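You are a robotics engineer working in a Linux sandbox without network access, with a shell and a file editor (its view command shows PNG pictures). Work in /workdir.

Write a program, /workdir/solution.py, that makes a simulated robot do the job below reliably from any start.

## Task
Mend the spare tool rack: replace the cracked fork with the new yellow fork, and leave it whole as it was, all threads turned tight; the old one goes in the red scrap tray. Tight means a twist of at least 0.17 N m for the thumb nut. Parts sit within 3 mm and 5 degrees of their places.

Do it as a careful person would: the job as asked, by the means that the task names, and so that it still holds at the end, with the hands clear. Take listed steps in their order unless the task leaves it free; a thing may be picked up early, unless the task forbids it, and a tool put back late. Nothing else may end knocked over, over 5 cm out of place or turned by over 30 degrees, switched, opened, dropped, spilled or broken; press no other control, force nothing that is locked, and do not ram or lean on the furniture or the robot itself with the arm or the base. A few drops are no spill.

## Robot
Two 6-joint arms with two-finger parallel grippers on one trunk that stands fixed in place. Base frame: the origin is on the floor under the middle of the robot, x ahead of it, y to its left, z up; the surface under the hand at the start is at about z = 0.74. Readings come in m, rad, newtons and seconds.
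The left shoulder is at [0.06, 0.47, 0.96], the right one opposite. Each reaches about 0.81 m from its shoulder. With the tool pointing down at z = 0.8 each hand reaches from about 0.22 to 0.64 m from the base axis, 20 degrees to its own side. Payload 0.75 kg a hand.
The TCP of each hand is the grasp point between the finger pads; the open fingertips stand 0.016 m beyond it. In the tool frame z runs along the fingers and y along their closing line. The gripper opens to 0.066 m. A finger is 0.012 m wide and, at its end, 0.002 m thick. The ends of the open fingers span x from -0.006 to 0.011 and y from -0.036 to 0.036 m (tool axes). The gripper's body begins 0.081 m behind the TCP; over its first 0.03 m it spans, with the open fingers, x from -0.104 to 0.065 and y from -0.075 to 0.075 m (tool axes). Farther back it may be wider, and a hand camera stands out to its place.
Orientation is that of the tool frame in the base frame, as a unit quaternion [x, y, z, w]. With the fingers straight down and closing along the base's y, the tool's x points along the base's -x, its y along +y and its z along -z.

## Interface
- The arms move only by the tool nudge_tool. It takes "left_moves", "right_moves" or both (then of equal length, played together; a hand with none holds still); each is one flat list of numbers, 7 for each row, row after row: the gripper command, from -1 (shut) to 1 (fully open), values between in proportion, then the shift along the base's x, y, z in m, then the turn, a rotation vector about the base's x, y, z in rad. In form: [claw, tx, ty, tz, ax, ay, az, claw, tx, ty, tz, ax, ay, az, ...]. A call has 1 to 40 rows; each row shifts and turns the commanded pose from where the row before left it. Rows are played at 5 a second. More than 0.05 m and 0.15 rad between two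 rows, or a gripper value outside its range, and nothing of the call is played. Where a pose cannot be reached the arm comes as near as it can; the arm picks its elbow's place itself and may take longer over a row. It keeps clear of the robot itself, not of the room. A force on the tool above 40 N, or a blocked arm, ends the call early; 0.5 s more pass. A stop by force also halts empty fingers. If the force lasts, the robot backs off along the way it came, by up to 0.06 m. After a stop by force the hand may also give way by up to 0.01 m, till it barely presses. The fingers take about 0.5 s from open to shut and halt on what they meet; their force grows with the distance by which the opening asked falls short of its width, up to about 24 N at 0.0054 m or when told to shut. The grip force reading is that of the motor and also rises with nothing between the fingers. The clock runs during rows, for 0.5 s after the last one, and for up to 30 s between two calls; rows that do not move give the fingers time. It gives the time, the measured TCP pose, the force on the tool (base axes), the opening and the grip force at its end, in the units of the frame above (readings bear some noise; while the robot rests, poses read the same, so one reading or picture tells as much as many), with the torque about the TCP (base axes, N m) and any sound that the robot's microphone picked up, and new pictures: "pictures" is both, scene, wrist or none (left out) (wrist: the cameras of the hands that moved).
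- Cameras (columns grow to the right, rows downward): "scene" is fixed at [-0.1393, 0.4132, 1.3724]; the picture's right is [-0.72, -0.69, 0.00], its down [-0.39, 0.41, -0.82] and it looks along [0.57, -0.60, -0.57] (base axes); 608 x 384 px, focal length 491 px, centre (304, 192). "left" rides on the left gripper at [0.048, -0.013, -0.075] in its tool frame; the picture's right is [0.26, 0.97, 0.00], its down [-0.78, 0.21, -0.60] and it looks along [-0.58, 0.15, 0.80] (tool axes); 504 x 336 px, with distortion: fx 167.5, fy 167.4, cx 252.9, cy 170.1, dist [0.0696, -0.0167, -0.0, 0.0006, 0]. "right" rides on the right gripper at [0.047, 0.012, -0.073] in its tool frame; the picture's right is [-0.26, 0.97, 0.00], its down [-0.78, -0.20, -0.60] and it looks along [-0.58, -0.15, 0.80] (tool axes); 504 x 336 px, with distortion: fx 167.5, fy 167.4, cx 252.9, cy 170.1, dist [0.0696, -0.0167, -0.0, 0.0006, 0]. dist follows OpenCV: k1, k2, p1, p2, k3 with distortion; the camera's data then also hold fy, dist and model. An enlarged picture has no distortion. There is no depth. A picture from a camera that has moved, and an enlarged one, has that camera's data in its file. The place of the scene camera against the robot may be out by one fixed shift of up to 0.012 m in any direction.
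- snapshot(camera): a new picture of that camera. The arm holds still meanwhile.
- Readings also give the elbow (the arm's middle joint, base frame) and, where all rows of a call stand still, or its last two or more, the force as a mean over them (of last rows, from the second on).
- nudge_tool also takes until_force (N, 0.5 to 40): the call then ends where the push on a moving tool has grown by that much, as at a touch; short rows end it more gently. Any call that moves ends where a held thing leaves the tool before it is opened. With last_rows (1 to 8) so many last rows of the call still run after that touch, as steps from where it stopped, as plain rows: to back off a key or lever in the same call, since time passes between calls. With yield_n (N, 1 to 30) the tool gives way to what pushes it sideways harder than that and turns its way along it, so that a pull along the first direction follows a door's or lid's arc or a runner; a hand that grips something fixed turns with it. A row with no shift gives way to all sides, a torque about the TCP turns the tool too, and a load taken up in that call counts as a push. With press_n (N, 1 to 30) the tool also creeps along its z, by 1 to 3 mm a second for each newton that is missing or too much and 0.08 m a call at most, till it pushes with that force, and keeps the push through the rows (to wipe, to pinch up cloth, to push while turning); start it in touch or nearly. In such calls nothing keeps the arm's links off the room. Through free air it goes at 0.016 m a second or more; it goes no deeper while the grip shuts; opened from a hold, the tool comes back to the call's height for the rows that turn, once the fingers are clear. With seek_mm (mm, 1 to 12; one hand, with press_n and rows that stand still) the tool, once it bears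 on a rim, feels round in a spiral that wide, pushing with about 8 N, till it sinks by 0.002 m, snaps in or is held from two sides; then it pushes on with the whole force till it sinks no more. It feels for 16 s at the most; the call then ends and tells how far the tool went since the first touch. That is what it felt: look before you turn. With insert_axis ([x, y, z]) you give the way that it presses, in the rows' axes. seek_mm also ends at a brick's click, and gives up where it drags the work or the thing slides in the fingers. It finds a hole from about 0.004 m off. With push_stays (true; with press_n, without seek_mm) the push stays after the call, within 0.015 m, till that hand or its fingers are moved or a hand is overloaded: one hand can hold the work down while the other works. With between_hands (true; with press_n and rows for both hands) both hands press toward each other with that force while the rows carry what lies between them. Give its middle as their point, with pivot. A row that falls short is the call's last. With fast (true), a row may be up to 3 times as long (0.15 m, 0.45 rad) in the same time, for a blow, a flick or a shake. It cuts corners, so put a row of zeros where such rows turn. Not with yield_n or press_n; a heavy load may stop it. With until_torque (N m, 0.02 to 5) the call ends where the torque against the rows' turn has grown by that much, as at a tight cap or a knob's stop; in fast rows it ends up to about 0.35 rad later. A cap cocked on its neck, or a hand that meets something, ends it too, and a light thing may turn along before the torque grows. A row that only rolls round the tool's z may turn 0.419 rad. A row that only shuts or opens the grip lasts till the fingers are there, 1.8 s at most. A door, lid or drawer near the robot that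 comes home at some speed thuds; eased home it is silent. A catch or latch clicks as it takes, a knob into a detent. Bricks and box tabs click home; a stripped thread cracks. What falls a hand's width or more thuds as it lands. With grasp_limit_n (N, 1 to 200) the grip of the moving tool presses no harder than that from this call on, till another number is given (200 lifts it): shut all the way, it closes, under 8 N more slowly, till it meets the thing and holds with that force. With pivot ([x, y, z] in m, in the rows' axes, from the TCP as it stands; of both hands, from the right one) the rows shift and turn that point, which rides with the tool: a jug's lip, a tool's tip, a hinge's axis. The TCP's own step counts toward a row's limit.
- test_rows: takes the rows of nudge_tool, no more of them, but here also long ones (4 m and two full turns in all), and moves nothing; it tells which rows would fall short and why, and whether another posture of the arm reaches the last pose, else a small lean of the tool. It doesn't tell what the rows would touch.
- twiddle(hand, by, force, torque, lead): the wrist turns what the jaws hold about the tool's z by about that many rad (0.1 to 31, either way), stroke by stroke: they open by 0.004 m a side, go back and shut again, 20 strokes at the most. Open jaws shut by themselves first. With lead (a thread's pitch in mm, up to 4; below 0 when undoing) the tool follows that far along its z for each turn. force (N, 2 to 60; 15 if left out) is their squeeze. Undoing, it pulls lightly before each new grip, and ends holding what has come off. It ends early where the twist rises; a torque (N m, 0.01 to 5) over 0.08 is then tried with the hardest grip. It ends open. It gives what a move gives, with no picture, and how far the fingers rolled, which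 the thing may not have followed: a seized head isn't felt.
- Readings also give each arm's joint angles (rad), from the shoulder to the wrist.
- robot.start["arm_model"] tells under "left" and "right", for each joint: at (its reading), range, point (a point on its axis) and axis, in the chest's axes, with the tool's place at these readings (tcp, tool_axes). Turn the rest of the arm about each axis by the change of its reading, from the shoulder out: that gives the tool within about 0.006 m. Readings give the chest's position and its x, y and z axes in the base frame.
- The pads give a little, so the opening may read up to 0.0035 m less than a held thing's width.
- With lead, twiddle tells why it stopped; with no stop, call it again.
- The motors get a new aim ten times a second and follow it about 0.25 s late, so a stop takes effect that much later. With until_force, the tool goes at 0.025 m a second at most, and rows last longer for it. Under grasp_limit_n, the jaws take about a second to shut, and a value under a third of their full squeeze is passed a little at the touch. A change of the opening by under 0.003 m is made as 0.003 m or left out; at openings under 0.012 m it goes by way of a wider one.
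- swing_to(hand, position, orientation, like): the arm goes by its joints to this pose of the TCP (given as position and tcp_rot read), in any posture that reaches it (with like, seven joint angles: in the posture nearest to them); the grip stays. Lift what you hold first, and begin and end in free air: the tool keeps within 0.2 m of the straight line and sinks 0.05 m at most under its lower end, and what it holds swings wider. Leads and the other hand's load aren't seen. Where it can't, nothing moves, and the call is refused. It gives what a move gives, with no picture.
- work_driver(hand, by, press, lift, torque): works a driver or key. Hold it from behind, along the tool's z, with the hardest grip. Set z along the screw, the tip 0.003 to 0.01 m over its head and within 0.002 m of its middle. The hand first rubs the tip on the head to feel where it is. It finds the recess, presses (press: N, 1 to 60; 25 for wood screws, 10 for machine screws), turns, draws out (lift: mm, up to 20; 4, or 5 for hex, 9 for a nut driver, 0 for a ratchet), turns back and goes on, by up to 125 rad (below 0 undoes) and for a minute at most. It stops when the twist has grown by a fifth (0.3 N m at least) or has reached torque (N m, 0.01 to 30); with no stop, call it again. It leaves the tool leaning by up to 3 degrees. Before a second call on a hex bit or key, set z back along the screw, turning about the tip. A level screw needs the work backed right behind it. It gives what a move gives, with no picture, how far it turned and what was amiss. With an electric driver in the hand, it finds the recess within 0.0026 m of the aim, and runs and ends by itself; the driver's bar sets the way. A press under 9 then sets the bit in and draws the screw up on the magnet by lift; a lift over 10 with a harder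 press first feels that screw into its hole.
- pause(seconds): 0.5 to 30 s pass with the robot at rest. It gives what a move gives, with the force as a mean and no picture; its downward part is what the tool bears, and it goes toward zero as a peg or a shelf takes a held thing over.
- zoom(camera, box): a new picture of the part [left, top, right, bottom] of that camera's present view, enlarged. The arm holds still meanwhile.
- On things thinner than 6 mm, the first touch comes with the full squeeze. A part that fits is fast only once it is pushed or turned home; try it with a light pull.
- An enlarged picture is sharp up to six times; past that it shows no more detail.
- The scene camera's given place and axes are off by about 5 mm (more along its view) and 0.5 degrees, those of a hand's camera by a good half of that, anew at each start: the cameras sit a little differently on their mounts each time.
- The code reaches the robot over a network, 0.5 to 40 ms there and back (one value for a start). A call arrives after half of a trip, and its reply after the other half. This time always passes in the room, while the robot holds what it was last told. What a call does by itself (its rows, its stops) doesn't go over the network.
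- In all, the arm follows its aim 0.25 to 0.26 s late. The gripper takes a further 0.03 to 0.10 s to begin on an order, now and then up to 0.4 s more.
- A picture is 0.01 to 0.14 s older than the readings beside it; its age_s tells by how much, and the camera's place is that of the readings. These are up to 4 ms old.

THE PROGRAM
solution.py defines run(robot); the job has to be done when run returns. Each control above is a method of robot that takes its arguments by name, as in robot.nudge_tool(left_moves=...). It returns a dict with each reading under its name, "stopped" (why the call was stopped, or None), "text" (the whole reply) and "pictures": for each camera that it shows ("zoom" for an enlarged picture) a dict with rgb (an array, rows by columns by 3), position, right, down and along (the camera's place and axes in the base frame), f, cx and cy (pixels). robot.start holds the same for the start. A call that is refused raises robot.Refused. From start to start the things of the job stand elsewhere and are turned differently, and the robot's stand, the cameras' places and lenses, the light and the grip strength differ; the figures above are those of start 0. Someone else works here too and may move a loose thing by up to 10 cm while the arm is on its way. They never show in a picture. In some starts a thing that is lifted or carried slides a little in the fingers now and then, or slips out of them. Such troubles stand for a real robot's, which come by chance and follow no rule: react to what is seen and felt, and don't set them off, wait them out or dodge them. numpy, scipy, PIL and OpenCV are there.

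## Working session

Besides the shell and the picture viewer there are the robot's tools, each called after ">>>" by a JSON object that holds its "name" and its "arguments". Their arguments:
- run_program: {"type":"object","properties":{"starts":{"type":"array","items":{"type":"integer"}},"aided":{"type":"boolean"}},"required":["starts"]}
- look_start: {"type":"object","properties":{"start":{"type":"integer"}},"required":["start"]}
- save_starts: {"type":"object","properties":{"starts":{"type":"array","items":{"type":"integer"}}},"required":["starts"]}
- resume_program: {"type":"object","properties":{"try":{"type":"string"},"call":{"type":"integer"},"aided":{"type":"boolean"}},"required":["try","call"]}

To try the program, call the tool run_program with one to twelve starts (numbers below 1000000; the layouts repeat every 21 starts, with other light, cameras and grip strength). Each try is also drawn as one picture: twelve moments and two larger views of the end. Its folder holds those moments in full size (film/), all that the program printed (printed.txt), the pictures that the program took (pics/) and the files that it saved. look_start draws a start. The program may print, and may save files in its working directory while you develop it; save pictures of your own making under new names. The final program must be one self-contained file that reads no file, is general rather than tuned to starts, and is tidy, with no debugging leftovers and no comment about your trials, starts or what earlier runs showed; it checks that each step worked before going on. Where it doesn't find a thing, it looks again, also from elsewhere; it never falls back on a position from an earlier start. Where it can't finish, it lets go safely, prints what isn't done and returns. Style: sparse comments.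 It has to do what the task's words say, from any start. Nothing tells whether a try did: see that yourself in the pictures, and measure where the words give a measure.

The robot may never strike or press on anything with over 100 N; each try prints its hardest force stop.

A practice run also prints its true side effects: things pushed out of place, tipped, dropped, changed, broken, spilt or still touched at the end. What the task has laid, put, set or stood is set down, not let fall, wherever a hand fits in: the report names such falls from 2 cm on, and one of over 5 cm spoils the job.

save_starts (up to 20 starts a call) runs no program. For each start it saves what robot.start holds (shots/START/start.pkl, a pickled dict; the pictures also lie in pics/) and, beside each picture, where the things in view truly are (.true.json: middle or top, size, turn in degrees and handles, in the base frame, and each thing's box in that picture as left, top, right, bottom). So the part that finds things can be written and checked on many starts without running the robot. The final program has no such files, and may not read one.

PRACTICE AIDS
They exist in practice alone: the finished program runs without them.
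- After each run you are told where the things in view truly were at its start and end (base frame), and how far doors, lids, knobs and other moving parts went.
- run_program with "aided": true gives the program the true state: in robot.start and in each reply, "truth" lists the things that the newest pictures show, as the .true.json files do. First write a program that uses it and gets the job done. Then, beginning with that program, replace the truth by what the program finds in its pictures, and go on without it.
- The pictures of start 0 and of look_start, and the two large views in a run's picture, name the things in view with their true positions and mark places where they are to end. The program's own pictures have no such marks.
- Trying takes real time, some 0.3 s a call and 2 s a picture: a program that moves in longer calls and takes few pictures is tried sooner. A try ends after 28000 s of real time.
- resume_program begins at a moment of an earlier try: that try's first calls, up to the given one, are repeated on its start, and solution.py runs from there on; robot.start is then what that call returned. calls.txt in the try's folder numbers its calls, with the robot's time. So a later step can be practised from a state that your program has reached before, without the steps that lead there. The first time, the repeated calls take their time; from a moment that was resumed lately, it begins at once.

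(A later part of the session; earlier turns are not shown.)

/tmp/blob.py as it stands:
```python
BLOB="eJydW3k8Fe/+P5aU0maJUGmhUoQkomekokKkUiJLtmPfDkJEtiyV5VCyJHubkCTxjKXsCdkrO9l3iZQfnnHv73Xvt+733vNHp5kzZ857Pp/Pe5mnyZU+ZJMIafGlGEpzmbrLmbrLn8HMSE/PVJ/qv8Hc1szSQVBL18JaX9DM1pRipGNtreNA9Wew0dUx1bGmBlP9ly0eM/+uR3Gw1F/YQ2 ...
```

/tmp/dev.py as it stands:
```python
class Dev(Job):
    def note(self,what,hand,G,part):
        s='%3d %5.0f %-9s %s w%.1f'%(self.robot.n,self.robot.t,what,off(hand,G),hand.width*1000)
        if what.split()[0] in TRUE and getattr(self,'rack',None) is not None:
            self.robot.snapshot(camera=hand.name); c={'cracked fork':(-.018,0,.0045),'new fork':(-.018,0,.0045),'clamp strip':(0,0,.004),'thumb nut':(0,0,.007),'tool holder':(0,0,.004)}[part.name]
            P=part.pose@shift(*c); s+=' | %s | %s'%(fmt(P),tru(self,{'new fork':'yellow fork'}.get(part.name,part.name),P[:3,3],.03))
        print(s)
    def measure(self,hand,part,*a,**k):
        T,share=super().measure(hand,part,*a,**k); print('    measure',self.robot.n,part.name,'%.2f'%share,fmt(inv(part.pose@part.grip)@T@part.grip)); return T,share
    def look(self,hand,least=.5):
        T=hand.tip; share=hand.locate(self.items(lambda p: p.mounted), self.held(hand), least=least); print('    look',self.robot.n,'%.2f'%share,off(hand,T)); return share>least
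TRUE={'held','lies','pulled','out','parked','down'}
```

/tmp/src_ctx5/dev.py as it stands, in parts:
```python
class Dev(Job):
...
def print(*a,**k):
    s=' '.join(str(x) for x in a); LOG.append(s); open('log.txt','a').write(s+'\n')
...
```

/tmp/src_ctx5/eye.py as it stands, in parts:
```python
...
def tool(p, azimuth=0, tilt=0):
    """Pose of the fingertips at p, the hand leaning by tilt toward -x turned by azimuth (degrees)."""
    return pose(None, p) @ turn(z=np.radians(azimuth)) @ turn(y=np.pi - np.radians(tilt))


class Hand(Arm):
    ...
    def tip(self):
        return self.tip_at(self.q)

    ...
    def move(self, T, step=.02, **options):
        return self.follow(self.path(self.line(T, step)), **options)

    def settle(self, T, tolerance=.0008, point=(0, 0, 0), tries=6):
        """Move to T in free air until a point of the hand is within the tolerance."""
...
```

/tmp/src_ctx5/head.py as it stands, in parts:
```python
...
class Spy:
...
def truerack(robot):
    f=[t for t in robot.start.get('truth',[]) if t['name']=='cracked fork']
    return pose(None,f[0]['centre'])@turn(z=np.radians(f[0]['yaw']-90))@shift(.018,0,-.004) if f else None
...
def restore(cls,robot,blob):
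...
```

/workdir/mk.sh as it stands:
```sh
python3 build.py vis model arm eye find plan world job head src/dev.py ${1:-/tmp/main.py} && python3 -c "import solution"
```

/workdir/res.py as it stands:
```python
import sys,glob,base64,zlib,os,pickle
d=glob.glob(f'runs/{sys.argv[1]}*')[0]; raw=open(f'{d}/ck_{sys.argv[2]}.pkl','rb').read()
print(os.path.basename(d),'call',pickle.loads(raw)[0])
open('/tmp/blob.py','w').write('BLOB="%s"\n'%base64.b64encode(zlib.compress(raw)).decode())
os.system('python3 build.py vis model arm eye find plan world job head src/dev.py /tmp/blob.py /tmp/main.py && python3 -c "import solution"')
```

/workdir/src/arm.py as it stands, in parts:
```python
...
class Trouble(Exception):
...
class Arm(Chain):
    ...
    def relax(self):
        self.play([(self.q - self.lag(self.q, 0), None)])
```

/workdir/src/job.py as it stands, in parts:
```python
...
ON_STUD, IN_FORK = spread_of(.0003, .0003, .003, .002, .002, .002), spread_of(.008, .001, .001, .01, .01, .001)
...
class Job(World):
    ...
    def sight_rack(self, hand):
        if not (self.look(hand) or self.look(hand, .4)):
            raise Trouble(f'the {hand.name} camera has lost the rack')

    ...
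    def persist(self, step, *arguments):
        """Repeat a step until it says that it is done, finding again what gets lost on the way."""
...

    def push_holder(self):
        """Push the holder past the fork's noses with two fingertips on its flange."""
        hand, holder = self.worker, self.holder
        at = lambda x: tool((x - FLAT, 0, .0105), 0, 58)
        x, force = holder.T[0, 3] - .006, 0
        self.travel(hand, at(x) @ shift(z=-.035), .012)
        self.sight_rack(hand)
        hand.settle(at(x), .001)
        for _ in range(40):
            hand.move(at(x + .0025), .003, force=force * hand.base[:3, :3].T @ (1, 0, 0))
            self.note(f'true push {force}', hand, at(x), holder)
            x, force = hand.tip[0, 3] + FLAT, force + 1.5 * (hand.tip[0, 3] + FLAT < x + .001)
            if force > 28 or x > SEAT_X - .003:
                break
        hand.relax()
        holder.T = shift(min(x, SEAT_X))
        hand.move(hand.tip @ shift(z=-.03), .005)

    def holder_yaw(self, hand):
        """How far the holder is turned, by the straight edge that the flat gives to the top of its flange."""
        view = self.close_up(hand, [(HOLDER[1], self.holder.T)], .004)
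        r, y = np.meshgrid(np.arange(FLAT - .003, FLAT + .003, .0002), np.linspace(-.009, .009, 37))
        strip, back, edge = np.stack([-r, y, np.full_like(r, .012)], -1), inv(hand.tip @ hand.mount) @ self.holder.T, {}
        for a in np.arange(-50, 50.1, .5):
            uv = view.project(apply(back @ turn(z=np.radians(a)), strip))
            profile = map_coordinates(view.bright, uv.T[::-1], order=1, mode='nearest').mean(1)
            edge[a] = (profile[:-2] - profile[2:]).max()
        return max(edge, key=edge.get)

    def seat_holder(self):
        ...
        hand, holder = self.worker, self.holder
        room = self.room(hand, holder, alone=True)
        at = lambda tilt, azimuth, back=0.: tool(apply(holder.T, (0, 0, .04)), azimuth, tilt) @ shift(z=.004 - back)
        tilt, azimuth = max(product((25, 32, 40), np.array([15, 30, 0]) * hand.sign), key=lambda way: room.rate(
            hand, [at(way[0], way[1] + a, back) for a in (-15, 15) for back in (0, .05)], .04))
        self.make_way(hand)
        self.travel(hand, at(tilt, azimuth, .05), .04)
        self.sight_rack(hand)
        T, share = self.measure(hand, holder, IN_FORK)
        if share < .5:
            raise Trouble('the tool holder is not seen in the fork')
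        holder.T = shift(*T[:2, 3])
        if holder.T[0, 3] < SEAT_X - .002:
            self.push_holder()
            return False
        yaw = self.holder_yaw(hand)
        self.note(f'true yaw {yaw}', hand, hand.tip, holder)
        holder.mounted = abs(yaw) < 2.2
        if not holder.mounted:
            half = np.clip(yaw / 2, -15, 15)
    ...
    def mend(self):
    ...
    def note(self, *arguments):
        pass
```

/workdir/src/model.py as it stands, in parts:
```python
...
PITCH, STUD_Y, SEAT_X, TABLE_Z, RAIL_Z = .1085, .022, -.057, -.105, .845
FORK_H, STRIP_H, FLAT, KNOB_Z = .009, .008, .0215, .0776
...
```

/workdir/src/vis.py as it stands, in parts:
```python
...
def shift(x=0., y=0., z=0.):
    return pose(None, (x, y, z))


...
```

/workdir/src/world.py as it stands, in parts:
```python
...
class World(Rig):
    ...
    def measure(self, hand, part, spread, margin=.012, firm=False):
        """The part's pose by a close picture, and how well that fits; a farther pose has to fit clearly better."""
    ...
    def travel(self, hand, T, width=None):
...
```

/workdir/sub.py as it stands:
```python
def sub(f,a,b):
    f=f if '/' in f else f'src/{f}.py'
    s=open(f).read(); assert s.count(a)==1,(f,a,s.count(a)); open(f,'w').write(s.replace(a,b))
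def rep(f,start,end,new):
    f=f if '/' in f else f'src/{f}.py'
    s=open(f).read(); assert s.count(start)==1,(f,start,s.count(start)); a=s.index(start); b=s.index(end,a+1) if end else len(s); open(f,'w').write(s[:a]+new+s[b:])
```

View /workdir/pics/a.png

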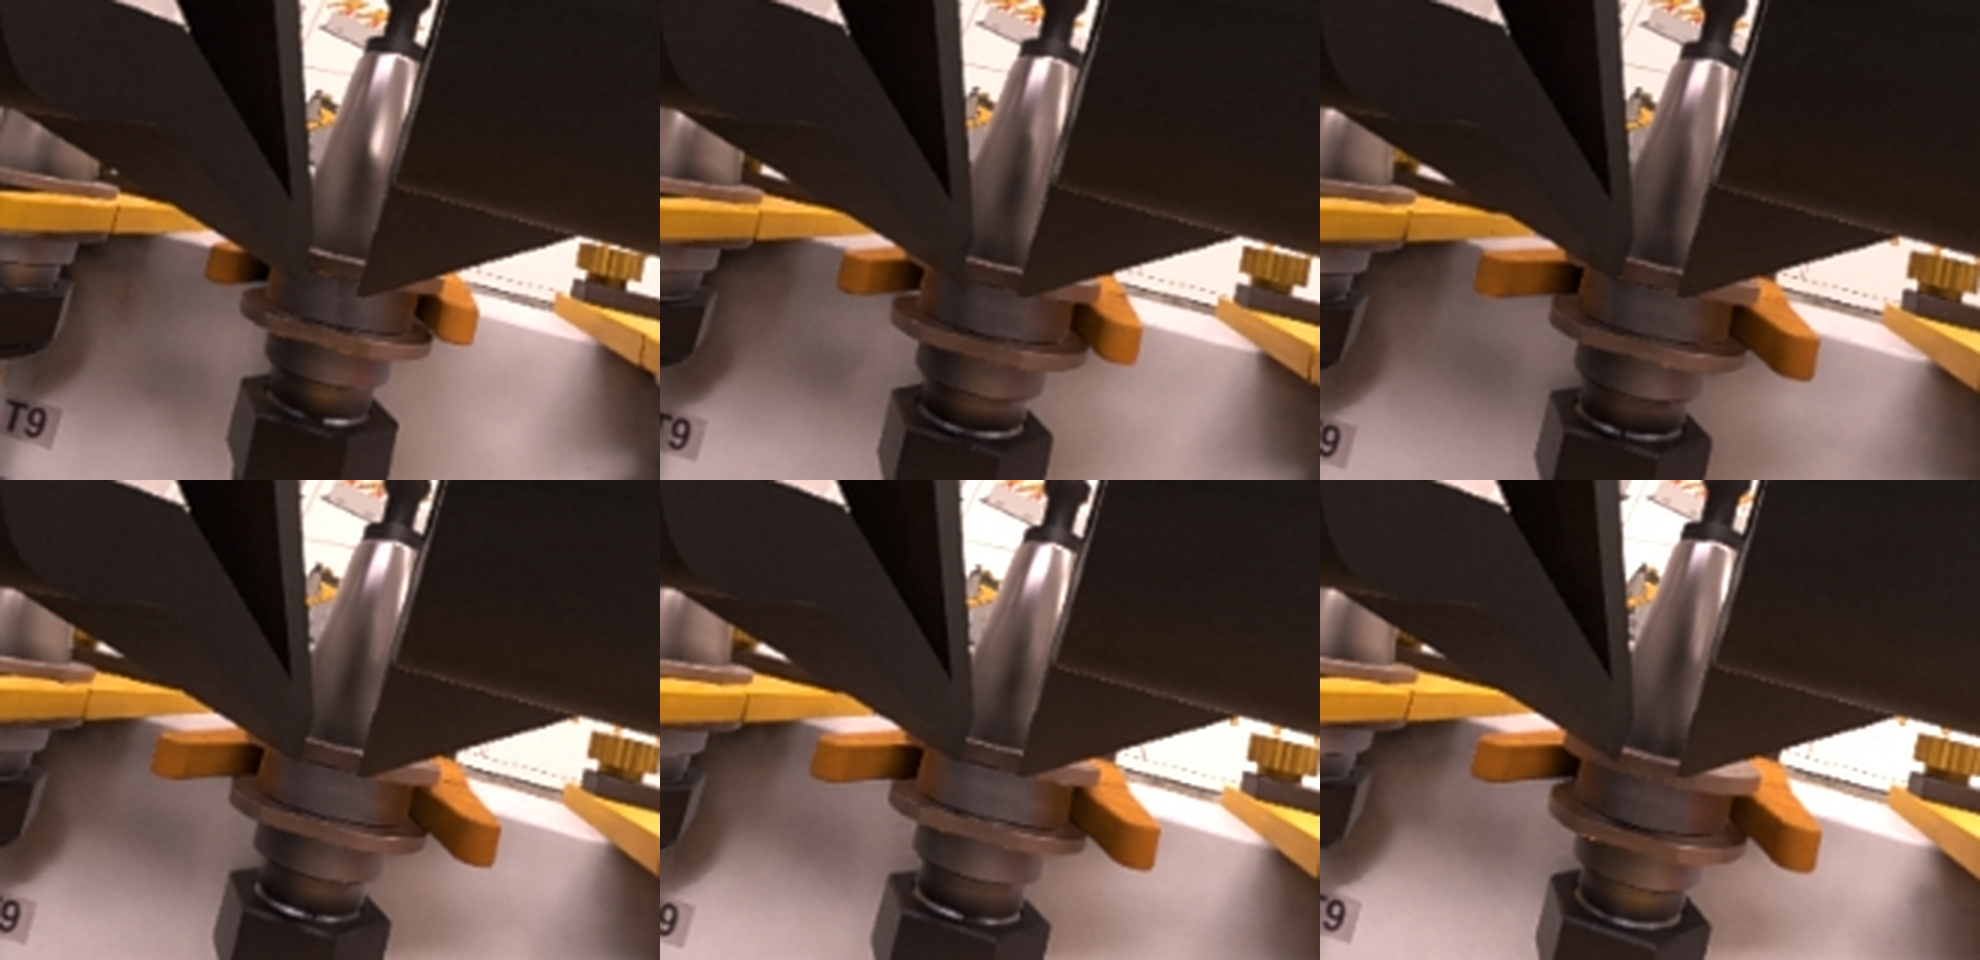

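```bash
cd /workdir; cat > /tmp/e1.py <<'EOF'
from sub import *
rep('job','    def push_holder(self','    def holder_yaw(','''    def push_holder(self):
        """Push the holder past the fork's noses by its flange, slantwise down so that its front edge does not dig in."""
        hand, holder = self.worker, self.holder
        at = lambda x: tool((x - FLAT, 0, .0105), 0, 58)
        x, force = holder.T[0, 3] - .006, 0
        self.travel(hand, at(x) @ shift(z=-.035), .012)
        self.sight_rack(hand)
        hand.settle(at(x), .001)
        while force < (4 if x > SEAT_X - .008 else 14) and x < SEAT_X + .002:
            hand.move(at(x + .0025), .003, force=force * hand.base[:3, :3].T @ (1, 0, -.5))
            self.note(f'true push {force}', hand, at(x), holder)
            last, x = x, hand.tip[0, 3] + FLAT
            force += 1.5 * (x < last + .001)
        hand.relax()
        holder.T = shift(min(x, SEAT_X))
        hand.move(hand.tip @ shift(z=-.03), .005)

''')
sub('job','''        T, share = self.measure(hand, holder, IN_FORK)
        if share < .5:
            raise Trouble('the tool holder is not seen in the fork')
''','''        for x in (holder.T[0, 3], SEAT_X, -.066, -.075, -.084):
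            holder.T = shift(x)
            T, share = self.measure(hand, holder, IN_FORK)
            if share > .5:
                break
        else:
            raise Trouble('the tool holder is not seen in the fork')
''')
EOF
PYTHONPATH=. python3 /tmp/e1.py; cat > /tmp/main.py <<'EOF'
def main(robot):
    w=restore(Dev,robot,BLOB); w.persist(w.seat_holder)
    for _ in range(2):
        w.persist(w.pull_holder); w.persist(w.hang_holder); w.persist(w.seat_holder)
    print('DONE',w.robot.n,w.robot.t)
EOF
python3 res.py 030_start16 125_seat_holder_
```

```text
030_start16 call 125
```

>>> {"name": "resume_program", "arguments": {"try": "030_start16", "call": 125, "aided": true}}

```text
start 16: the program ran to its end; ended at 513 s after 221 calls; force stops 0; side effects: none; picture: runs/031_start16/film.png
truly, at the start (base frame, m): yellow fork middle [0.273, 0.36, 0.849], turned 135.0 degrees; clamp strip middle [0.285, 0.372, 0.858], turned -45.0 degrees; spare tool holder middle [0.245, 0.332, 0.849], turned -45.0 degrees; yellow fork middle [0.288, 0.145, 0.744], turned 35.0 degrees; clamp strip middle [0.362, 0.296, 0.858], turned -45.0 degrees; spare tool holder middle [0.322, 0.255, 0.849], turned -45.0 degrees; yellow fork middle [0.426, 0.206, 0.849], turned 135.0 degrees; clamp strip middle [0.439, 0.219, 0.858], turned -45.0 degrees; spare tool holder middle [0.398, 0.179, 0.849], turned -45.0 degrees; thumb nut middle [0.27, 0.388, 0.869], turned -45.0 degrees; thumb nut middle [0.301, 0.357, 0.869], turned -45.0 degrees; thumb nut middle [0.346, 0.311, 0.869], turned -45.0 degrees; thumb nut middle [0.378, 0.28, 0.869], turned -45.0 degrees; thumb nut middle [0.423, 0.234, 0.869], turned -45.0 degrees; thumb nut middle [0.454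, 0.203, 0.869], turned -45.0 degrees; cracked fork middle [0.349, 0.283, 0.849], turned 135.0 degrees
truly, at the end (base frame, m): yellow fork middle [0.273, 0.36, 0.849], turned 135.0 degrees; clamp strip middle [0.285, 0.372, 0.858], turned -45.0 degrees; spare tool holder middle [0.245, 0.332, 0.849], turned -45.0 degrees; yellow fork middle [0.288, 0.145, 0.744], turned 35.0 degrees; clamp strip middle [0.362, 0.296, 0.858], turned -45.0 degrees; spare tool holder middle [0.322, 0.256, 0.849], turned -44.0 degrees; yellow fork middle [0.426, 0.206, 0.849], turned 135.0 degrees; clamp strip middle [0.439, 0.219, 0.858], turned -45.0 degrees; spare tool holder middle [0.398, 0.179, 0.849], turned -45.0 degrees; thumb nut middle [0.27, 0.388, 0.869], turned -45.0 degrees; thumb nut middle [0.301, 0.357, 0.869], turned -45.0 degrees; thumb nut middle [0.346, 0.311, 0.869], turned -45.0 degrees; thumb nut middle [0.378, 0.28, 0.869], turned -45.0 degrees; thumb nut middle [0.423, 0.234, 0.869], turned -45.0 degrees; thumb nut middle [0.454, 0.203, 0.869], turned -45.0 degrees; cracked fork middle [0.349, 0.283, 0.849], turned 135.0 degrees
DONE 346 512.7 | cpu 9
```

```bash
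cd /workdir; cat > /tmp/ph.sh <<'EOF'
grep -h "true push\|true yaw\|stopped\|===\|pull" "$@" | sed 's/| \[-[5-8][0-9. -]*\] \[0. 0. 0.\]//' | cut -c1-130
EOF
sh /tmp/ph.sh runs/031_start16/log.txt
```

```text
=== seat_holder_ call 127 t 270
140   290 true push 0 [ 1.8 -1.4 -0.1] [-0.   0.4 -0.2] w11.7  | ['[-83.8  -0.7   4. ] yaw -180 tilt 180']
142   292 true push 0.0 [ 3.7  0.3 -0. ] [ 0.5 -0.1 -0.3] w11.6  | ['[-83.8  -0.7   4. ] yaw -180 tilt 180']
144   293 true push 0.0 [ 0.5 -0.4  0.4] [-0.   0.5 -0.4] w11.7  | ['[-83.1   0.    4. ] yaw -180 tilt 180']
146   295 true push 1.5 [ 0.9 -0.1  0.6] [ 0.1  0.4 -0.2] w11.8  | ['[-82.3  -0.7   4. ] yaw -180 tilt 180']
148   296 true push 3.0 [ 0.6 -0.1  0.3] [ 0.   0.3 -0.2] w11.8  | ['[-82.3  -0.7   4. ] yaw -180 tilt 180']
150   297 true push 4.5 [ 0.7 -0.3  0.1] [ 0.   0.3 -0.2] w11.8  | ['[-81.6   0.    4. ] yaw -180 tilt 180']
152   299 true push 6.0 [ 0.7 -0.2 -0. ] [ 0.2  0.3 -0.1] w11.8  | ['[-80.9  -0.7   4. ] yaw -180 tilt 179']
154   300 true push 7.5 [ 1.  -0.4  0.2] [0.  0.7 0.2] w11.8  | ['[-80.2   0.    4. ] yaw -180 tilt 180']
156   301 true push 7.5 [ 5.6 -0.6  0.1] [0.  0.6 0.9] w11.8  | ['[-74.6   0.    4. ] yaw -179 tilt 180']
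158   303 true push 7.5 [17.8 -0.7  0.9] [-0.   0.3  2.1] w11.4  | ['[-56.2   0.    4. ] yaw -177 tilt 180']
166   312 true yaw 2.5 [0. 0. 0.] [0. 0. 0.] w39.7  | ['[-56.2   0.    4. ] yaw -177 tilt 180']
181   329 true yaw -1.0 [0. 0. 0.] [0. 0. 0.] w39.9  | ['[-58.3  -0.7   4. ] yaw 179 tilt 180']
=== pull_holder_ call 182 t 329
195   351 pull 0    [-30.4  -0.8   1.2] [-0.1 -0.6  0.3] w29.8
=== hang_holder_ call 197 t 354
=== seat_holder_ call 224 t 381
234   396 true push 0 [ 1.1 -1.5  0.2] [-0.5  0.7 -0.4] w11.8  | ['[-83.8  -0.7   4. ] yaw -180 tilt 180']
236   398 true push 0.0 [ 1.9 -0.5  0.4] [-0.2  0.1 -0. ] w11.8  | ['[-83.8  -0.7   4. ] yaw -180 tilt 180']
238   399 true push 0.0 [ 0.9 -1.3 -0.7] [-0.3  0.4 -0.5] w11.8  | ['[-83.8  -0.7   4. ] yaw -180 tilt 180']
240   401 true push 1.5 [ 2.7 -1.  -0.1] [-0.2  0.1  0. ] w11.8  | ['[-83.1   0.    4. ] yaw -180 tilt 180']
242   402 true push 1.5 [ 0.7 -1.6  0.5] [-0.7  1.  -0.3] w11.7  | ['[-82.3  -0.7   4. ] yaw -180 tilt 180']
244   403 true push 3.0 [ 1.3 -1.5  0.6] [-0.5  0.5  0. ] w11.9  | ['[-81.6   0.    4. ] yaw -180 tilt 180']
246   405 true push 3.0 [ 0.5 -1.5  0.5] [-0.7  0.3 -0. ] w11.9  | ['[-80.9  -0.7   4. ] yaw -180 tilt 180']
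248   406 true push 4.5 [ 0.3 -1.5  0.4] [-0.6  0.3 -0.1] w11.9  | ['[-80.2   0.    4. ] yaw -180 tilt 180']
250   407 true push 6.0 [ 0.7 -1.5  0.3] [-0.6  0.3 -0.1] w11.9  | ['[-80.2   0.    4. ] yaw -180 tilt 180']
252   409 true push 7.5 [ 5.1 -1.8  0.1] [-0.4  0.2  0.6] w11.9  | ['[-74.6   0.    4. ] yaw -180 tilt 180']
254   410 true push 7.5 [18.3 -2.2  0.6] [-0.7  0.6  2.7] w11.8  | ['[-56.2   0.    4. ] yaw -178 tilt 180']
262   420 true yaw 2.0 [0. 0. 0.] [0. 0. 0.] w39.8  | ['[-56.2   0.    4. ] yaw -178 tilt 180']
=== pull_holder_ call 263 t 420
277   442 pull 0    [-28.1   0.5   3.7] [-0.3 -1.1  0.5] w28.8
=== hang_holder_ call 279 t 445
=== seat_holder_ call 305 t 470
319   491 true push 0 [ 2.6 -3.2 -2.5] [-0.4  0.7 -0.5] w11.7  | ['[-82.3  -0.7   4. ] yaw -172 tilt 180']
321   493 true push 0.0 [ 2.9 -0.6  1.1] [-0.2  0.  -0.1] w11.6  | ['[-82.3  -0.7   4. ] yaw -173 tilt 180']
323   494 true push 0.0 [-0.9 -2.4 -1.2] [-0.4  0.6 -0.9] w11.9  | ['[-82.3  -0.7   4. ] yaw -173 tilt 179']
325   496 true push 1.5 [1.7 0.1 0.4] [-0.2  0.1  0. ] w11.5  | ['[-81.6   0.    4. ] yaw -175 tilt 180']
327   497 true push 1.5 [-0.3 -1.9 -0.8] [-0.5  0.6 -0.5] w12.1  | ['[-81.6   0.    4. ] yaw -175 tilt 179']
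329   498 true push 3.0 [ 0.8 -0.8 -0.6] [-0.4  0.4 -0.1] w11.5  | ['[-80.9  -0.7   4. ] yaw -176 tilt 180']
331   500 true push 4.5 [ 0.9 -0.6 -0.6] [-0.4  0.3 -0. ] w11.6  | ['[-80.2   0.    4. ] yaw -177 tilt 180']
333   501 true push 6.0 [ 5.8 -0.  -0.7] [0.  0.2 0.5] w11.9  | ['[-74.6   0.    4. ] yaw -179 tilt 180']
335   502 true push 6.0 [ 0.1 -0.8 -0.8] [-0.8  1.7  0.5] w12.3  | ['[-74.6   0.    4. ] yaw -179 tilt 180']
337   504 true push 7.5 [18.7 -0.6  0.5] [-0.4 -0.3  2. ] w11.9  | ['[-56.2   0.    4. ] yaw -179 tilt 180']
345   513 true yaw 1.0 [0. 0. 0.] [0. 0. 0.] w39.7  | ['[-56.2   0.    4. ] yaw -179 tilt 180']
```

```bash
cd /workdir; cat > /tmp/main.py <<'EOF'
def main(robot):
    w=Dev(Spy(robot)); w.rack=truerack(robot); w.mend(); print('DONE',w.robot.n,w.robot.t)
EOF
cp /tmp/main.py src/main_dev.py; sed -i "s/self.note(f'true push {force}'/self.note(f'push {force}'/" src/job.py; sh mk.sh
```

```text
(no output)
```

>>> {"name": "run_program", "arguments": {"starts": [100,101,102,103,105,106,110,111], "aided": true}}

```text
start 100: the program ran to its end; ended at 1288 s after 517 calls; force stops 0; side effects: spare holder is still touched; picture: runs/032_start100/film.png
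truly, at the start (base frame, m): yellow fork middle [0.273, 0.36, 0.849], turned 135.0 degrees; clamp strip middle [0.285, 0.372, 0.858], turned -45.0 degrees; spare tool holder middle [0.245, 0.332, 0.849], turned -45.0 degrees; yellow fork middle [0.288, 0.145, 0.744], turned 35.0 degrees; clamp strip middle [0.362, 0.296, 0.858], turned -45.0 degrees; spare tool holder middle [0.322, 0.255, 0.849], turned -45.0 degrees; yellow fork middle [0.426, 0.206, 0.849], turned 135.0 degrees; clamp strip middle [0.439, 0.219, 0.858], turned -45.0 degrees; spare tool holder middle [0.398, 0.179, 0.849], turned -45.0 degrees; thumb nut middle [0.27, 0.388, 0.869], turned -45.0 degrees; thumb nut middle [0.301, 0.357, 0.869], turned -45.0 degrees; thumb nut middle [0.346, 0.311, 0.869], turned -45.0 degrees; thumb nut middle [0.378, 0.28, 0.869], turned -45.0 degrees; thumb nut middle [0.423, 0.234, 0.869], turned -45.0 degrees; thumb nut middle [0.454, 0.203, 0.869], turned -45.0 degrees; cracked fork middle [0.349, 0.283, 0.849], turned 135.0 degrees
truly, at the end (base frame, m): yellow fork middle [0.273, 0.36, 0.849], turned 135.0 degrees; spare tool holder middle [0.245, 0.332, 0.849], turned -45.0 degrees; yellow fork middle [0.276, 0.157, 0.744], turned 55.0 degrees; clamp strip middle [0.373, -0.002, 0.744], turned -67.0 degrees; spare tool holder middle [0.51, -0.125, 0.857], turned -90.0 degrees; yellow fork middle [0.426, 0.206, 0.849], turned 135.0 degrees; clamp strip middle [0.439, 0.219, 0.858], turned -45.0 degrees; spare tool holder middle [0.398, 0.179, 0.849], turned -45.0 degrees; thumb nut middle [0.317, 0.081, 0.747], turned 109.0 degrees; thumb nut middle [0.35, 0.051, 0.747], turned 109.0 degrees; thumb nut middle [0.423, 0.234, 0.869], turned -45.0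 degrees; thumb nut middle [0.454, 0.203, 0.869], turned -45.0 degrees; cracked fork middle [0.508, 0.041, 0.748], turned 133.0 degrees; red scrap tray top [0.491, 0.029, 0.744], turned -45.0 degrees; left sprung finger middle [0.248, 0.299, 0.849], turned to -0.0 degrees (shut 0.0, open 16.0); long arbor middle [0.626, -0.162, 0.835], turned -45.0 degrees
truly, parts that move: left sprung finger turns from 0 (shut) to 16 (open) degrees: -0 at the start, -0 to -0 on the way, -0 at the end
ValueError('matmul: Input operand 0 does not have enough dimensions (has 0, gufunc core with signature (n?,k),(k,m?)->(n?,m?) requires 1)') | cpu 84

start 101: the program ran to its end; ended at 1143 s after 503 calls; force stops 0; side effects: spare holder is still touched; picture: runs/032_start101/film.png
truly, at the start (base frame, m): yellow fork middle [0.447, 0.061, 0.849], turned 90.0 degrees; clamp strip middle [0.465, 0.061, 0.858], turned -90.0 degrees; spare tool holder middle [0.408, 0.061, 0.849], turned -90.0 degrees; yellow fork middle [0.31, 0.134, 0.744], turned 48.0 degrees; clamp strip middle [0.465, -0.047, 0.858], turned -90.0 degrees; spare tool holder middle [0.408, -0.047, 0.849], turned -90.0 degrees; yellow fork middle [0.447, -0.156, 0.849], turned 90.0 degrees; clamp strip middle [0.465, -0.156, 0.858], turned -90.0 degrees; spare tool holder middle [0.408, -0.156, 0.849], turned -90.0 degrees; thumb nut middle [0.465, 0.084, 0.869], turned -90.0 degrees; thumb nut middle [0.465, 0.04, 0.869], turned -90.0 degrees; thumb nut middle [0.465, -0.069, 0.869], turned -90.0 degrees; thumb nut middle [0.465, -0.133, 0.869], turned -90.0 degrees; thumb nut middle [0.465, -0.177, 0.869], turned -90.0 degrees; cracked fork middle [0.447, -0.047, 0.849],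 turned 90.0 degrees; red scrap tray top [0.368, -0.327, 0.744], turned -90.0 degrees
truly, at the end (base frame, m): yellow fork middle [0.447, 0.061, 0.849], turned 90.0 degrees; clamp strip middle [0.465, 0.061, 0.858], turned -90.0 degrees; spare tool holder middle [0.408, 0.061, 0.849], turned -90.0 degrees; yellow fork middle [0.321, -0.082, 0.744], turned 49.0 degrees; clamp strip middle [0.324, -0.203, 0.744], turned -110.0 degrees; spare tool holder middle [0.294, 0.234, 0.87], turned -95.0 degrees; yellow fork middle [0.447, -0.156, 0.849], turned 90.0 degrees; clamp strip middle [0.465, -0.156, 0.858], turned -90.0 degrees; spare tool holder middle [0.408, -0.156, 0.849], turned -90.0 degrees; thumb nut middle [0.465, 0.084, 0.869], turned -90.0 degrees; thumb nut middle [0.465, 0.04, 0.869], turned -90.0 degrees; thumb nut middle [0.283, -0.164, 0.747], turned 108.0 degrees; thumb nut middle [0.465, -0.133, 0.869], turned -90.0 degrees; thumb nut middle [0.465, -0.177, 0.869], turned -90.0 degrees; cracked fork middle [0.351, -0.326, 0.748], turned -89.0 degrees; red scrap tray top [0.368, -0.327, 0.744], turned -90.0 degrees
ValueError('matmul: Input operand 0 does not have enough dimensions (has 0, gufunc core with signature (n?,k),(k,m?)->(n?,m?) requires 1)') | cpu 35

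start 102: the program ran to its end; ended at 1584 s after 862 calls; force stops 2, the hardest at 40 N; side effects: spare holder is still touched; picture: runs/032_start102/film.png
truly, at the start (base frame, m): yellow fork middle [0.497, 0.112, 0.849], turned 90.0 degrees; clamp strip middle [0.515, 0.112, 0.858], turned -90.0 degrees; spare tool holder middle [0.458, 0.112, 0.849], turned -90.0 degrees; yellow fork middle [0.393, 0.063, 0.744], turned -41.0 degrees; clamp strip middle [0.515, 0.003, 0.858], turned -90.0 degrees; spare tool holder middle [0.458, 0.003, 0.849], turned -90.0 degrees; yellow fork middle [0.497, -0.105, 0.849], turned 90.0 degrees; clamp strip middle [0.515, -0.105, 0.858], turned -90.0 degrees; spare tool holder middle [0.458, -0.105, 0.849], turned -90.0 degrees; thumb nut middle [0.515, 0.134, 0.869], turned -90.0 degrees; thumb nut middle [0.515, 0.09, 0.869], turned -90.0 degrees; thumb nut middle [0.515, 0.025, 0.869], turned -90.0 degrees; thumb nut middle [0.515, -0.019, 0.869], turned -90.0 degrees; thumb nut middle [0.515, -0.083, 0.869], turned -90.0 degrees; thumb nut middle [0.515, -0.127, 0.869], turned -90.0 degrees; cracked fork middle [0.497, 0.003, 0.849], turned 90.0 degrees
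truly, at the end (base frame, m): yellow fork middle [0.497, 0.112, 0.849], turned 90.0 degrees; clamp strip middle [0.515, 0.112, 0.858], turned -90.0 degrees; spare tool holder middle [0.458, 0.112, 0.849], turned -90.0 degrees; yellow fork middle [0.334, -0.111, 0.744], turned 9.0 degrees; clamp strip middle [0.393, -0.171, 0.744], turned 13.0 degrees; spare tool holder middle [0.342, 0.289, 0.868], turned -103.0 degrees; yellow fork middle [0.497, -0.105, 0.849], turned 90.0 degrees; clamp strip middle [0.515, -0.105, 0.858], turned -90.0 degrees; spare tool holder middle [0.458, -0.105, 0.849], turned -90.0 degrees; thumb nut middle [0.515, 0.134, 0.869], turned -90.0 degrees; thumb nut middle [0.515, 0.09, 0.869], turned -90.0 degrees; thumb nut middle [0.392, -0.029, 0.747], turned -12.0 degrees; thumb nut middle [0.331, 0.007, 0.747], turned 141.0 degrees; thumb nut middle [0.515, -0.083, 0.869], turned -90.0 degrees; thumb nut middle [0.515, -0.127, 0.869], turned -90.0 degrees; cracked fork middle [0.497, 0.003, 0.849], turned 90.0 degrees
Trouble('the fingers do not get hold of the cracked fork') | cpu 60

start 103: the program ran to its end; ended at 160 s after 75 calls; force stops 0; side effects: spare holder is still touched; picture: runs/032_start103/film.png
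truly, at the start (base frame, m): yellow fork middle [0.447, 0.161, 0.849], turned 90.0 degrees; clamp strip middle [0.465, 0.161, 0.858], turned -90.0 degrees; spare tool holder middle [0.408, 0.161, 0.849], turned -90.0 degrees; yellow fork middle [0.473, 0.316, 0.744], turned -90.0 degrees; clamp strip middle [0.465, 0.053, 0.858], turned -90.0 degrees; spare tool holder middle [0.408, 0.053, 0.849], turned -90.0 degrees; yellow fork middle [0.447, -0.056, 0.849], turned 90.0 degrees; clamp strip middle [0.465, -0.056, 0.858], turned -90.0 degrees; spare tool holder middle [0.408, -0.056, 0.849], turned -90.0 degrees; thumb nut middle [0.465, 0.184, 0.869], turned -90.0 degrees; thumb nut middle [0.465, 0.14, 0.869], turned -90.0 degrees; thumb nut middle [0.465, 0.075, 0.869], turned -90.0 degrees; thumb nut middle [0.465, 0.031, 0.869], turned -90.0 degrees; thumb nut middle [0.465, -0.033, 0.869], turned -90.0 degrees; thumb nut middle [0.465, -0.077, 0.869], turned -90.0 degrees; cracked fork middle [0.447, 0.053, 0.849], turned 90.0 degrees
truly, at the end (base frame, m): yellow fork middle [0.447, 0.161, 0.849], turned 90.0 degrees; clamp strip middle [0.465, 0.161, 0.858], turned -90.0 degrees; spare tool holder middle [0.408, 0.161, 0.849], turned -90.0 degrees; yellow fork middle [0.473, 0.316, 0.744], turned -90.0 degrees; clamp strip middle [0.465, 0.053, 0.858], turned -90.0 degrees; spare tool holder middle [0.267, 0.022, 0.859], turned -89.0 degrees; yellow fork middle [0.447, -0.056, 0.849], turned 90.0 degrees; clamp strip middle [0.465, -0.056, 0.858], turned -90.0 degrees; spare tool holder middle [0.408, -0.056, 0.849], turned -90.0 degrees; thumb nut middle [0.465, 0.184, 0.869], turned -90.0 degrees; thumb nut middle [0.465, 0.14, 0.869], turned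 -90.0 degrees; thumb nut middle [0.465, 0.075, 0.869], turned -90.0 degrees; thumb nut middle [0.465, 0.031, 0.869], turned -90.0 degrees; thumb nut middle [0.465, -0.033, 0.869], turned -90.0 degrees; thumb nut middle [0.465, -0.077, 0.869], turned -90.0 degrees; cracked fork middle [0.447, 0.053, 0.849], turned 90.0 degrees
Trouble('the right camera does not make out the tool holder') | cpu 14

start 105: the program ran to its end; ended at 1234 s after 559 calls; force stops 0; side effects: spare holder is still touched; picture: runs/032_start105/film.png
truly, at the start (base frame, m): yellow fork middle [0.447, 0.111, 0.849], turned 90.0 degrees; clamp strip middle [0.465, 0.111, 0.858], turned -90.0 degrees; spare tool holder middle [0.408, 0.111, 0.849], turned -90.0 degrees; yellow fork middle [0.34, 0.101, 0.744], turned 54.0 degrees; clamp strip middle [0.465, 0.003, 0.858], turned -90.0 degrees; spare tool holder middle [0.408, 0.003, 0.849], turned -90.0 degrees; yellow fork middle [0.447, -0.106, 0.849], turned 90.0 degrees; clamp strip middle [0.465, -0.106, 0.858], turned -90.0 degrees; spare tool holder middle [0.408, -0.106, 0.849], turned -90.0 degrees; thumb nut middle [0.465, 0.134, 0.869], turned -90.0 degrees; thumb nut middle [0.465, 0.09, 0.869], turned -90.0 degrees; thumb nut middle [0.465, 0.025, 0.869], turned -90.0 degrees; thumb nut middle [0.465, -0.019, 0.869], turned -90.0 degrees; thumb nut middle [0.465, -0.083, 0.869], turned -90.0 degrees; thumb nut middle [0.465, -0.127, 0.869], turned -90.0 degrees; cracked fork middle [0.447, 0.003, 0.849], turned 90.0 degrees
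truly, at the end (base frame, m): yellow fork middle [0.447, 0.111, 0.849], turned 90.0 degrees; clamp strip middle [0.465, 0.111, 0.858], turned -90.0 degrees; spare tool holder middle [0.408, 0.111, 0.849], turned -90.0 degrees; yellow fork middle [0.339, -0.048, 0.744], turned 68.0 degrees; clamp strip middle [0.341, -0.156, 0.744], turned -109.0 degrees; spare tool holder middle [0.295, 0.285, 0.866], turned -99.0 degrees; yellow fork middle [0.447, -0.106, 0.849], turned 90.0 degrees; clamp strip middle [0.465, -0.106, 0.858], turned -90.0 degrees; spare tool holder middle [0.408, -0.106, 0.849], turned -90.0 degrees; thumb nut middle [0.465, 0.134, 0.869], turned -90.0 degrees; thumb nut middle [0.465, 0.09, 0.869], turned -90.0 degrees; thumb nut middle [0.3, -0.113, 0.747], turned -7.0 degrees; thumb nut middle [0.261, -0.137, 0.747], turned 92.0 degrees; thumb nut middle [0.465, -0.083, 0.869], turned -90.0 degrees; thumb nut middle [0.465, -0.127, 0.869], turned -90.0 degrees; cracked fork middle [0.388, -0.275, 0.748], turned 91.0 degrees
ValueError('matmul: Input operand 0 does not have enough dimensions (has 0, gufunc core with signature (n?,k),(k,m?)->(n?,m?) requires 1)') | cpu 38

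start 106: the program ran to its end; ended at 1459 s after 700 calls; force stops 0; side effects: spare holder is still touched; picture: runs/032_start106/film.png
truly, at the start (base frame, m): yellow fork middle [0.447, 0.212, 0.849], turned 90.0 degrees; clamp strip middle [0.465, 0.212, 0.858], turned -90.0 degrees; spare tool holder middle [0.408, 0.212, 0.849], turned -90.0 degrees; yellow fork middle [0.368, 0.323, 0.744], turned -36.0 degrees; clamp strip middle [0.465, 0.103, 0.858], turned -90.0 degrees; spare tool holder middle [0.408, 0.103, 0.849], turned -90.0 degrees; yellow fork middle [0.447, -0.005, 0.849], turned 90.0 degrees; clamp strip middle [0.465, -0.005, 0.858], turned -90.0 degrees; spare tool holder middle [0.408, -0.005, 0.849], turned -90.0 degrees; thumb nut middle [0.465, 0.234, 0.869], turned -90.0 degrees; thumb nut middle [0.465, 0.19, 0.869], turned -90.0 degrees; thumb nut middle [0.465, 0.125, 0.869], turned -90.0 degrees; thumb nut middle [0.465, 0.081, 0.869], turned -90.0 degrees; thumb nut middle [0.465, 0.017, 0.869], turned -90.0 degrees; thumb nut middle [0.465, -0.027, 0.869], turned -90.0 degrees; cracked fork middle [0.447, 0.103, 0.849], turned 90.0 degrees
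truly, at the end (base frame, m): yellow fork middle [0.447, 0.212, 0.849], turned 90.0 degrees; clamp strip middle [0.465, 0.212, 0.858], turned -90.0 degrees; spare tool holder middle [0.408, 0.212, 0.849], turned -90.0 degrees; yellow fork middle [0.447, 0.103, 0.849], turned 89.0 degrees; clamp strip middle [0.466, 0.102, 0.858], turned -90.0 degrees; spare tool holder middle [0.297, -0.298, 0.866], turned -80.0 degrees; yellow fork middle [0.447, -0.005, 0.849], turned 90.0 degrees; clamp strip middle [0.465, -0.005, 0.858], turned -90.0 degrees; spare tool holder middle [0.408, -0.005, 0.849], turned -90.0 degrees; thumb nut middle [0.465, 0.234, 0.869], turned -90.0 degrees; thumb nut middle [0.465, 0.19, 0.869], turned -90.0 degrees; thumb nut middle [0.465, 0.125, 0.875], turned -96.0 degrees; thumb nut middle [0.267, 0.214, 0.747], turned -158.0 degrees; thumb nut middle [0.465, 0.017, 0.869], turned -90.0 degrees; thumb nut middle [0.465, -0.027, 0.869], turned -90.0 degrees; cracked fork middle [0.343, 0.128, 0.744], turned 110.0 degrees
Trouble('the thumb nut is not to be seen') | cpu 44

start 110: the program ran to its end; ended at 870 s after 333 calls; force stops 0; side effects: spare holder is still touched; picture: runs/032_start110/film.png
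truly, at the start (base frame, m): yellow fork middle [0.497, 0.212, 0.849], turned 90.0 degrees; clamp strip middle [0.515, 0.212, 0.858], turned -90.0 degrees; spare tool holder middle [0.458, 0.212, 0.849], turned -90.0 degrees; yellow fork middle [0.372, 0.064, 0.744], turned 61.0 degrees; clamp strip middle [0.515, 0.103, 0.858], turned -90.0 degrees; spare tool holder middle [0.458, 0.103, 0.849], turned -90.0 degrees; yellow fork middle [0.497, -0.005, 0.849], turned 90.0 degrees; clamp strip middle [0.515, -0.005, 0.858], turned -90.0 degrees; spare tool holder middle [0.458, -0.005, 0.849], turned -90.0 degrees; thumb nut middle [0.515, 0.234, 0.869], turned -90.0 degrees; thumb nut middle [0.515, 0.19, 0.869], turned -90.0 degrees; thumb nut middle [0.515, 0.125, 0.869], turned -90.0 degrees; thumb nut middle [0.515, 0.081, 0.869], turned -90.0 degrees; thumb nut middle [0.515, 0.017, 0.869], turned -90.0 degrees; thumb nut middle [0.515, -0.027, 0.869], turned -90.0 degrees; cracked fork middle [0.497, 0.103, 0.849], turned 90.0 degrees
truly, at the end (base frame, m): yellow fork middle [0.497, 0.212, 0.849], turned 90.0 degrees; clamp strip middle [0.515, 0.212, 0.858], turned -90.0 degrees; spare tool holder middle [0.458, 0.212, 0.849], turned -90.0 degrees; yellow fork middle [0.372, 0.064, 0.744], turned 61.0 degrees; clamp strip middle [0.515, 0.103, 0.858], turned -90.0 degrees; spare tool holder middle [0.345, -0.3, 0.872], turned -82.0 degrees; yellow fork middle [0.497, -0.005, 0.849], turned 90.0 degrees; clamp strip middle [0.515, -0.005, 0.858], turned -90.0 degrees; spare tool holder middle [0.458, -0.005, 0.849], turned -90.0 degrees; thumb nut middle [0.515, 0.234, 0.869], turned -90.0 degrees; thumb nut middle [0.515, 0.19, 0.869], turned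 -90.0 degrees; thumb nut middle [0.336, 0.18, 0.747], turned 76.0 degrees; thumb nut middle [0.505, 0.036, 0.856], turned -43.0 degrees; thumb nut middle [0.515, 0.017, 0.869], turned -90.0 degrees; thumb nut middle [0.515, -0.027, 0.869], turned -90.0 degrees; cracked fork middle [0.497, 0.103, 0.849], turned 90.0 degrees
Trouble('the thumb nut is not to be seen') | cpu 22

start 111: the program ran to its end; ended at 15 s after 13 calls; force stops 0; side effects: none; picture: runs/032_start111/film.png
truly, at the start (base frame, m): yellow fork middle [0.447, 0.011, 0.849], turned 90.0 degrees; clamp strip middle [0.465, 0.011, 0.858], turned -90.0 degrees; spare tool holder middle [0.408, 0.011, 0.849], turned -90.0 degrees; yellow fork middle [0.317, 0.129, 0.744], turned -26.0 degrees; clamp strip middle [0.465, -0.097, 0.858], turned -90.0 degrees; spare tool holder middle [0.408, -0.097, 0.849], turned -90.0 degrees; yellow fork middle [0.447, -0.206, 0.849], turned 90.0 degrees; clamp strip middle [0.465, -0.206, 0.858], turned -90.0 degrees; spare tool holder middle [0.408, -0.206, 0.849], turned -90.0 degrees; thumb nut middle [0.465, 0.034, 0.869], turned -90.0 degrees; thumb nut middle [0.465, -0.01, 0.869], turned -90.0 degrees; thumb nut middle [0.465, -0.075, 0.869], turned -90.0 degrees; thumb nut middle [0.465, -0.119, 0.869], turned -90.0 degrees; thumb nut middle [0.465, -0.183, 0.869], turned -90.0 degrees; thumb nut middle [0.465, -0.227, 0.869], turned -90.0 degrees; cracked fork middle [0.447, -0.097, 0.849], turned 90.0 degrees
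truly, at the end (base frame, m): yellow fork middle [0.447, 0.011, 0.849], turned 90.0 degrees; clamp strip middle [0.465, 0.011, 0.858], turned -90.0 degrees; spare tool holder middle [0.408, 0.011, 0.849], turned -90.0 degrees; yellow fork middle [0.317, 0.129, 0.744], turned -26.0 degrees; clamp strip middle [0.465, -0.097, 0.858], turned -90.0 degrees; spare tool holder middle [0.408, -0.097, 0.849], turned -90.0 degrees; yellow fork middle [0.447, -0.206, 0.849], turned 90.0 degrees; clamp strip middle [0.465, -0.206, 0.858], turned -90.0 degrees; spare tool holder middle [0.408, -0.206, 0.849], turned -90.0 degrees; thumb nut middle [0.465, 0.034, 0.869], turned -90.0 degrees; thumb nut middle [0.465, -0.01, 0.869], turned -90.0 degrees; thumb nut middle [0.465, -0.075, 0.869], turned -90.0 degrees; thumb nut middle [0.465, -0.119, 0.869], turned -90.0 degrees; thumb nut middle [0.465, -0.183, 0.869], turned -90.0 degrees; thumb nut middle [0.465, -0.227, 0.869], turned -90.0 degrees; cracked fork middle [0.447, -0.097, 0.849], turned 90.0 degrees
Trouble('the left camera does not find the rack with its cracked fork') | cpu 4
```

```bash
cd /workdir; for s in 100 101 105; do echo "--- $s"; tail -n 32 runs/032_start$s/log.txt | grep -v '^    *[~^]*$' | cut -c1-190 | tail -n 22; done
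```

```text
--- 100
the scrap tray is not to be seen
    look 515 0.68 [0.2 0.5 0.4] [ 0.1  0.1 -0. ]
    look 517 0.38 [-0.8  0.1  0.4] [-0.  -0.1  0. ]
Traceback (most recent call last):
  File "solution.py", line 1871, in run
    try: main(robot)
  File "solution.py", line 1877, in main
    w=Dev(Spy(robot)); w.rack=truerack(robot); w.mend(); print('DONE',w.robot.n,w.robot.t)
  File "solution.py", line 1781, in mend
    self.persist(self.put_away)
  File "solution.py", line 1854, in persist
    print('=== %s call %d t %.0f'%(name,self.robot.n,self.robot.t)); dump(self,'%d_%s'%(self.robot.n,name)); super().persist(step,*a)
  File "solution.py", line 1228, in persist
    if step(*arguments):
  File "solution.py", line 1755, in put_away
    return self.park(self.old, self.tray_options(self.hands))
  File "solution.py", line 1726, in tray_options
    return [grasp for grasp in grasps if self.tray_place(grasp, rooms[grasp.hand], [0])[0] > .5]
  File "solution.py", line 1719, in tray_place
    places = [self.tray.T @ shift(z=.002 + .032 * abs(lean)) @ turn(x=lean) @ turn(z=np.radians(a + b)) @ middle
ValueError: matmul: Input operand 0 does not have enough dimensions (has 0, gufunc core with signature (n?,k),(k,m?)->(n?,m?) requires 1)

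--- 101
the scrap tray is not to be seen
    look 501 0.75 [ 0.4 -0.3  0.4] [ 0.  -0.1 -0. ]
    look 503 0.79 [ 0.3 -0.3  0.2] [0.1 0.  0. ]
Traceback (most recent call last):
  File "solution.py", line 1871, in run
    try: main(robot)
  File "solution.py", line 1877, in main
    w=Dev(Spy(robot)); w.rack=truerack(robot); w.mend(); print('DONE',w.robot.n,w.robot.t)
  File "solution.py", line 1781, in mend
    self.persist(self.put_away)
  File "solution.py", line 1854, in persist
    print('=== %s call %d t %.0f'%(name,self.robot.n,self.robot.t)); dump(self,'%d_%s'%(self.robot.n,name)); super().persist(step,*a)
  File "solution.py", line 1228, in persist
    if step(*arguments):
  File "solution.py", line 1755, in put_away
    return self.park(self.old, self.tray_options(self.hands))
  File "solution.py", line 1726, in tray_options
    return [grasp for grasp in grasps if self.tray_place(grasp, rooms[grasp.hand], [0])[0] > .5]
  File "solution.py", line 1719, in tray_place
    places = [self.tray.T @ shift(z=.002 + .032 * abs(lean)) @ turn(x=lean) @ turn(z=np.radians(a + b)) @ middle
ValueError: matmul: Input operand 0 does not have enough dimensions (has 0, gufunc core with signature (n?,k),(k,m?)->(n?,m?) requires 1)

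--- 105
the scrap tray is not to be seen
    look 557 0.90 [0.  0.6 0.2] [ 0.  -0.1  0. ]
    look 559 0.79 [0.3 0.1 0.5] [ 0.  -0.1  0. ]
Traceback (most recent call last):
  File "solution.py", line 1871, in run
    try: main(robot)
  File "solution.py", line 1877, in main
    w=Dev(Spy(robot)); w.rack=truerack(robot); w.mend(); print('DONE',w.robot.n,w.robot.t)
  File "solution.py", line 1781, in mend
    self.persist(self.put_away)
  File "solution.py", line 1854, in persist
    print('=== %s call %d t %.0f'%(name,self.robot.n,self.robot.t)); dump(self,'%d_%s'%(self.robot.n,name)); super().persist(step,*a)
  File "solution.py", line 1228, in persist
    if step(*arguments):
  File "solution.py", line 1755, in put_away
    return self.park(self.old, self.tray_options(self.hands))
  File "solution.py", line 1726, in tray_options
    return [grasp for grasp in grasps if self.tray_place(grasp, rooms[grasp.hand], [0])[0] > .5]
  File "solution.py", line 1719, in tray_place
    places = [self.tray.T @ shift(z=.002 + .032 * abs(lean)) @ turn(x=lean) @ turn(z=np.radians(a + b)) @ middle
ValueError: matmul: Input operand 0 does not have enough dimensions (has 0, gufunc core with signature (n?,k),(k,m?)->(n?,m?) requires 1)
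```

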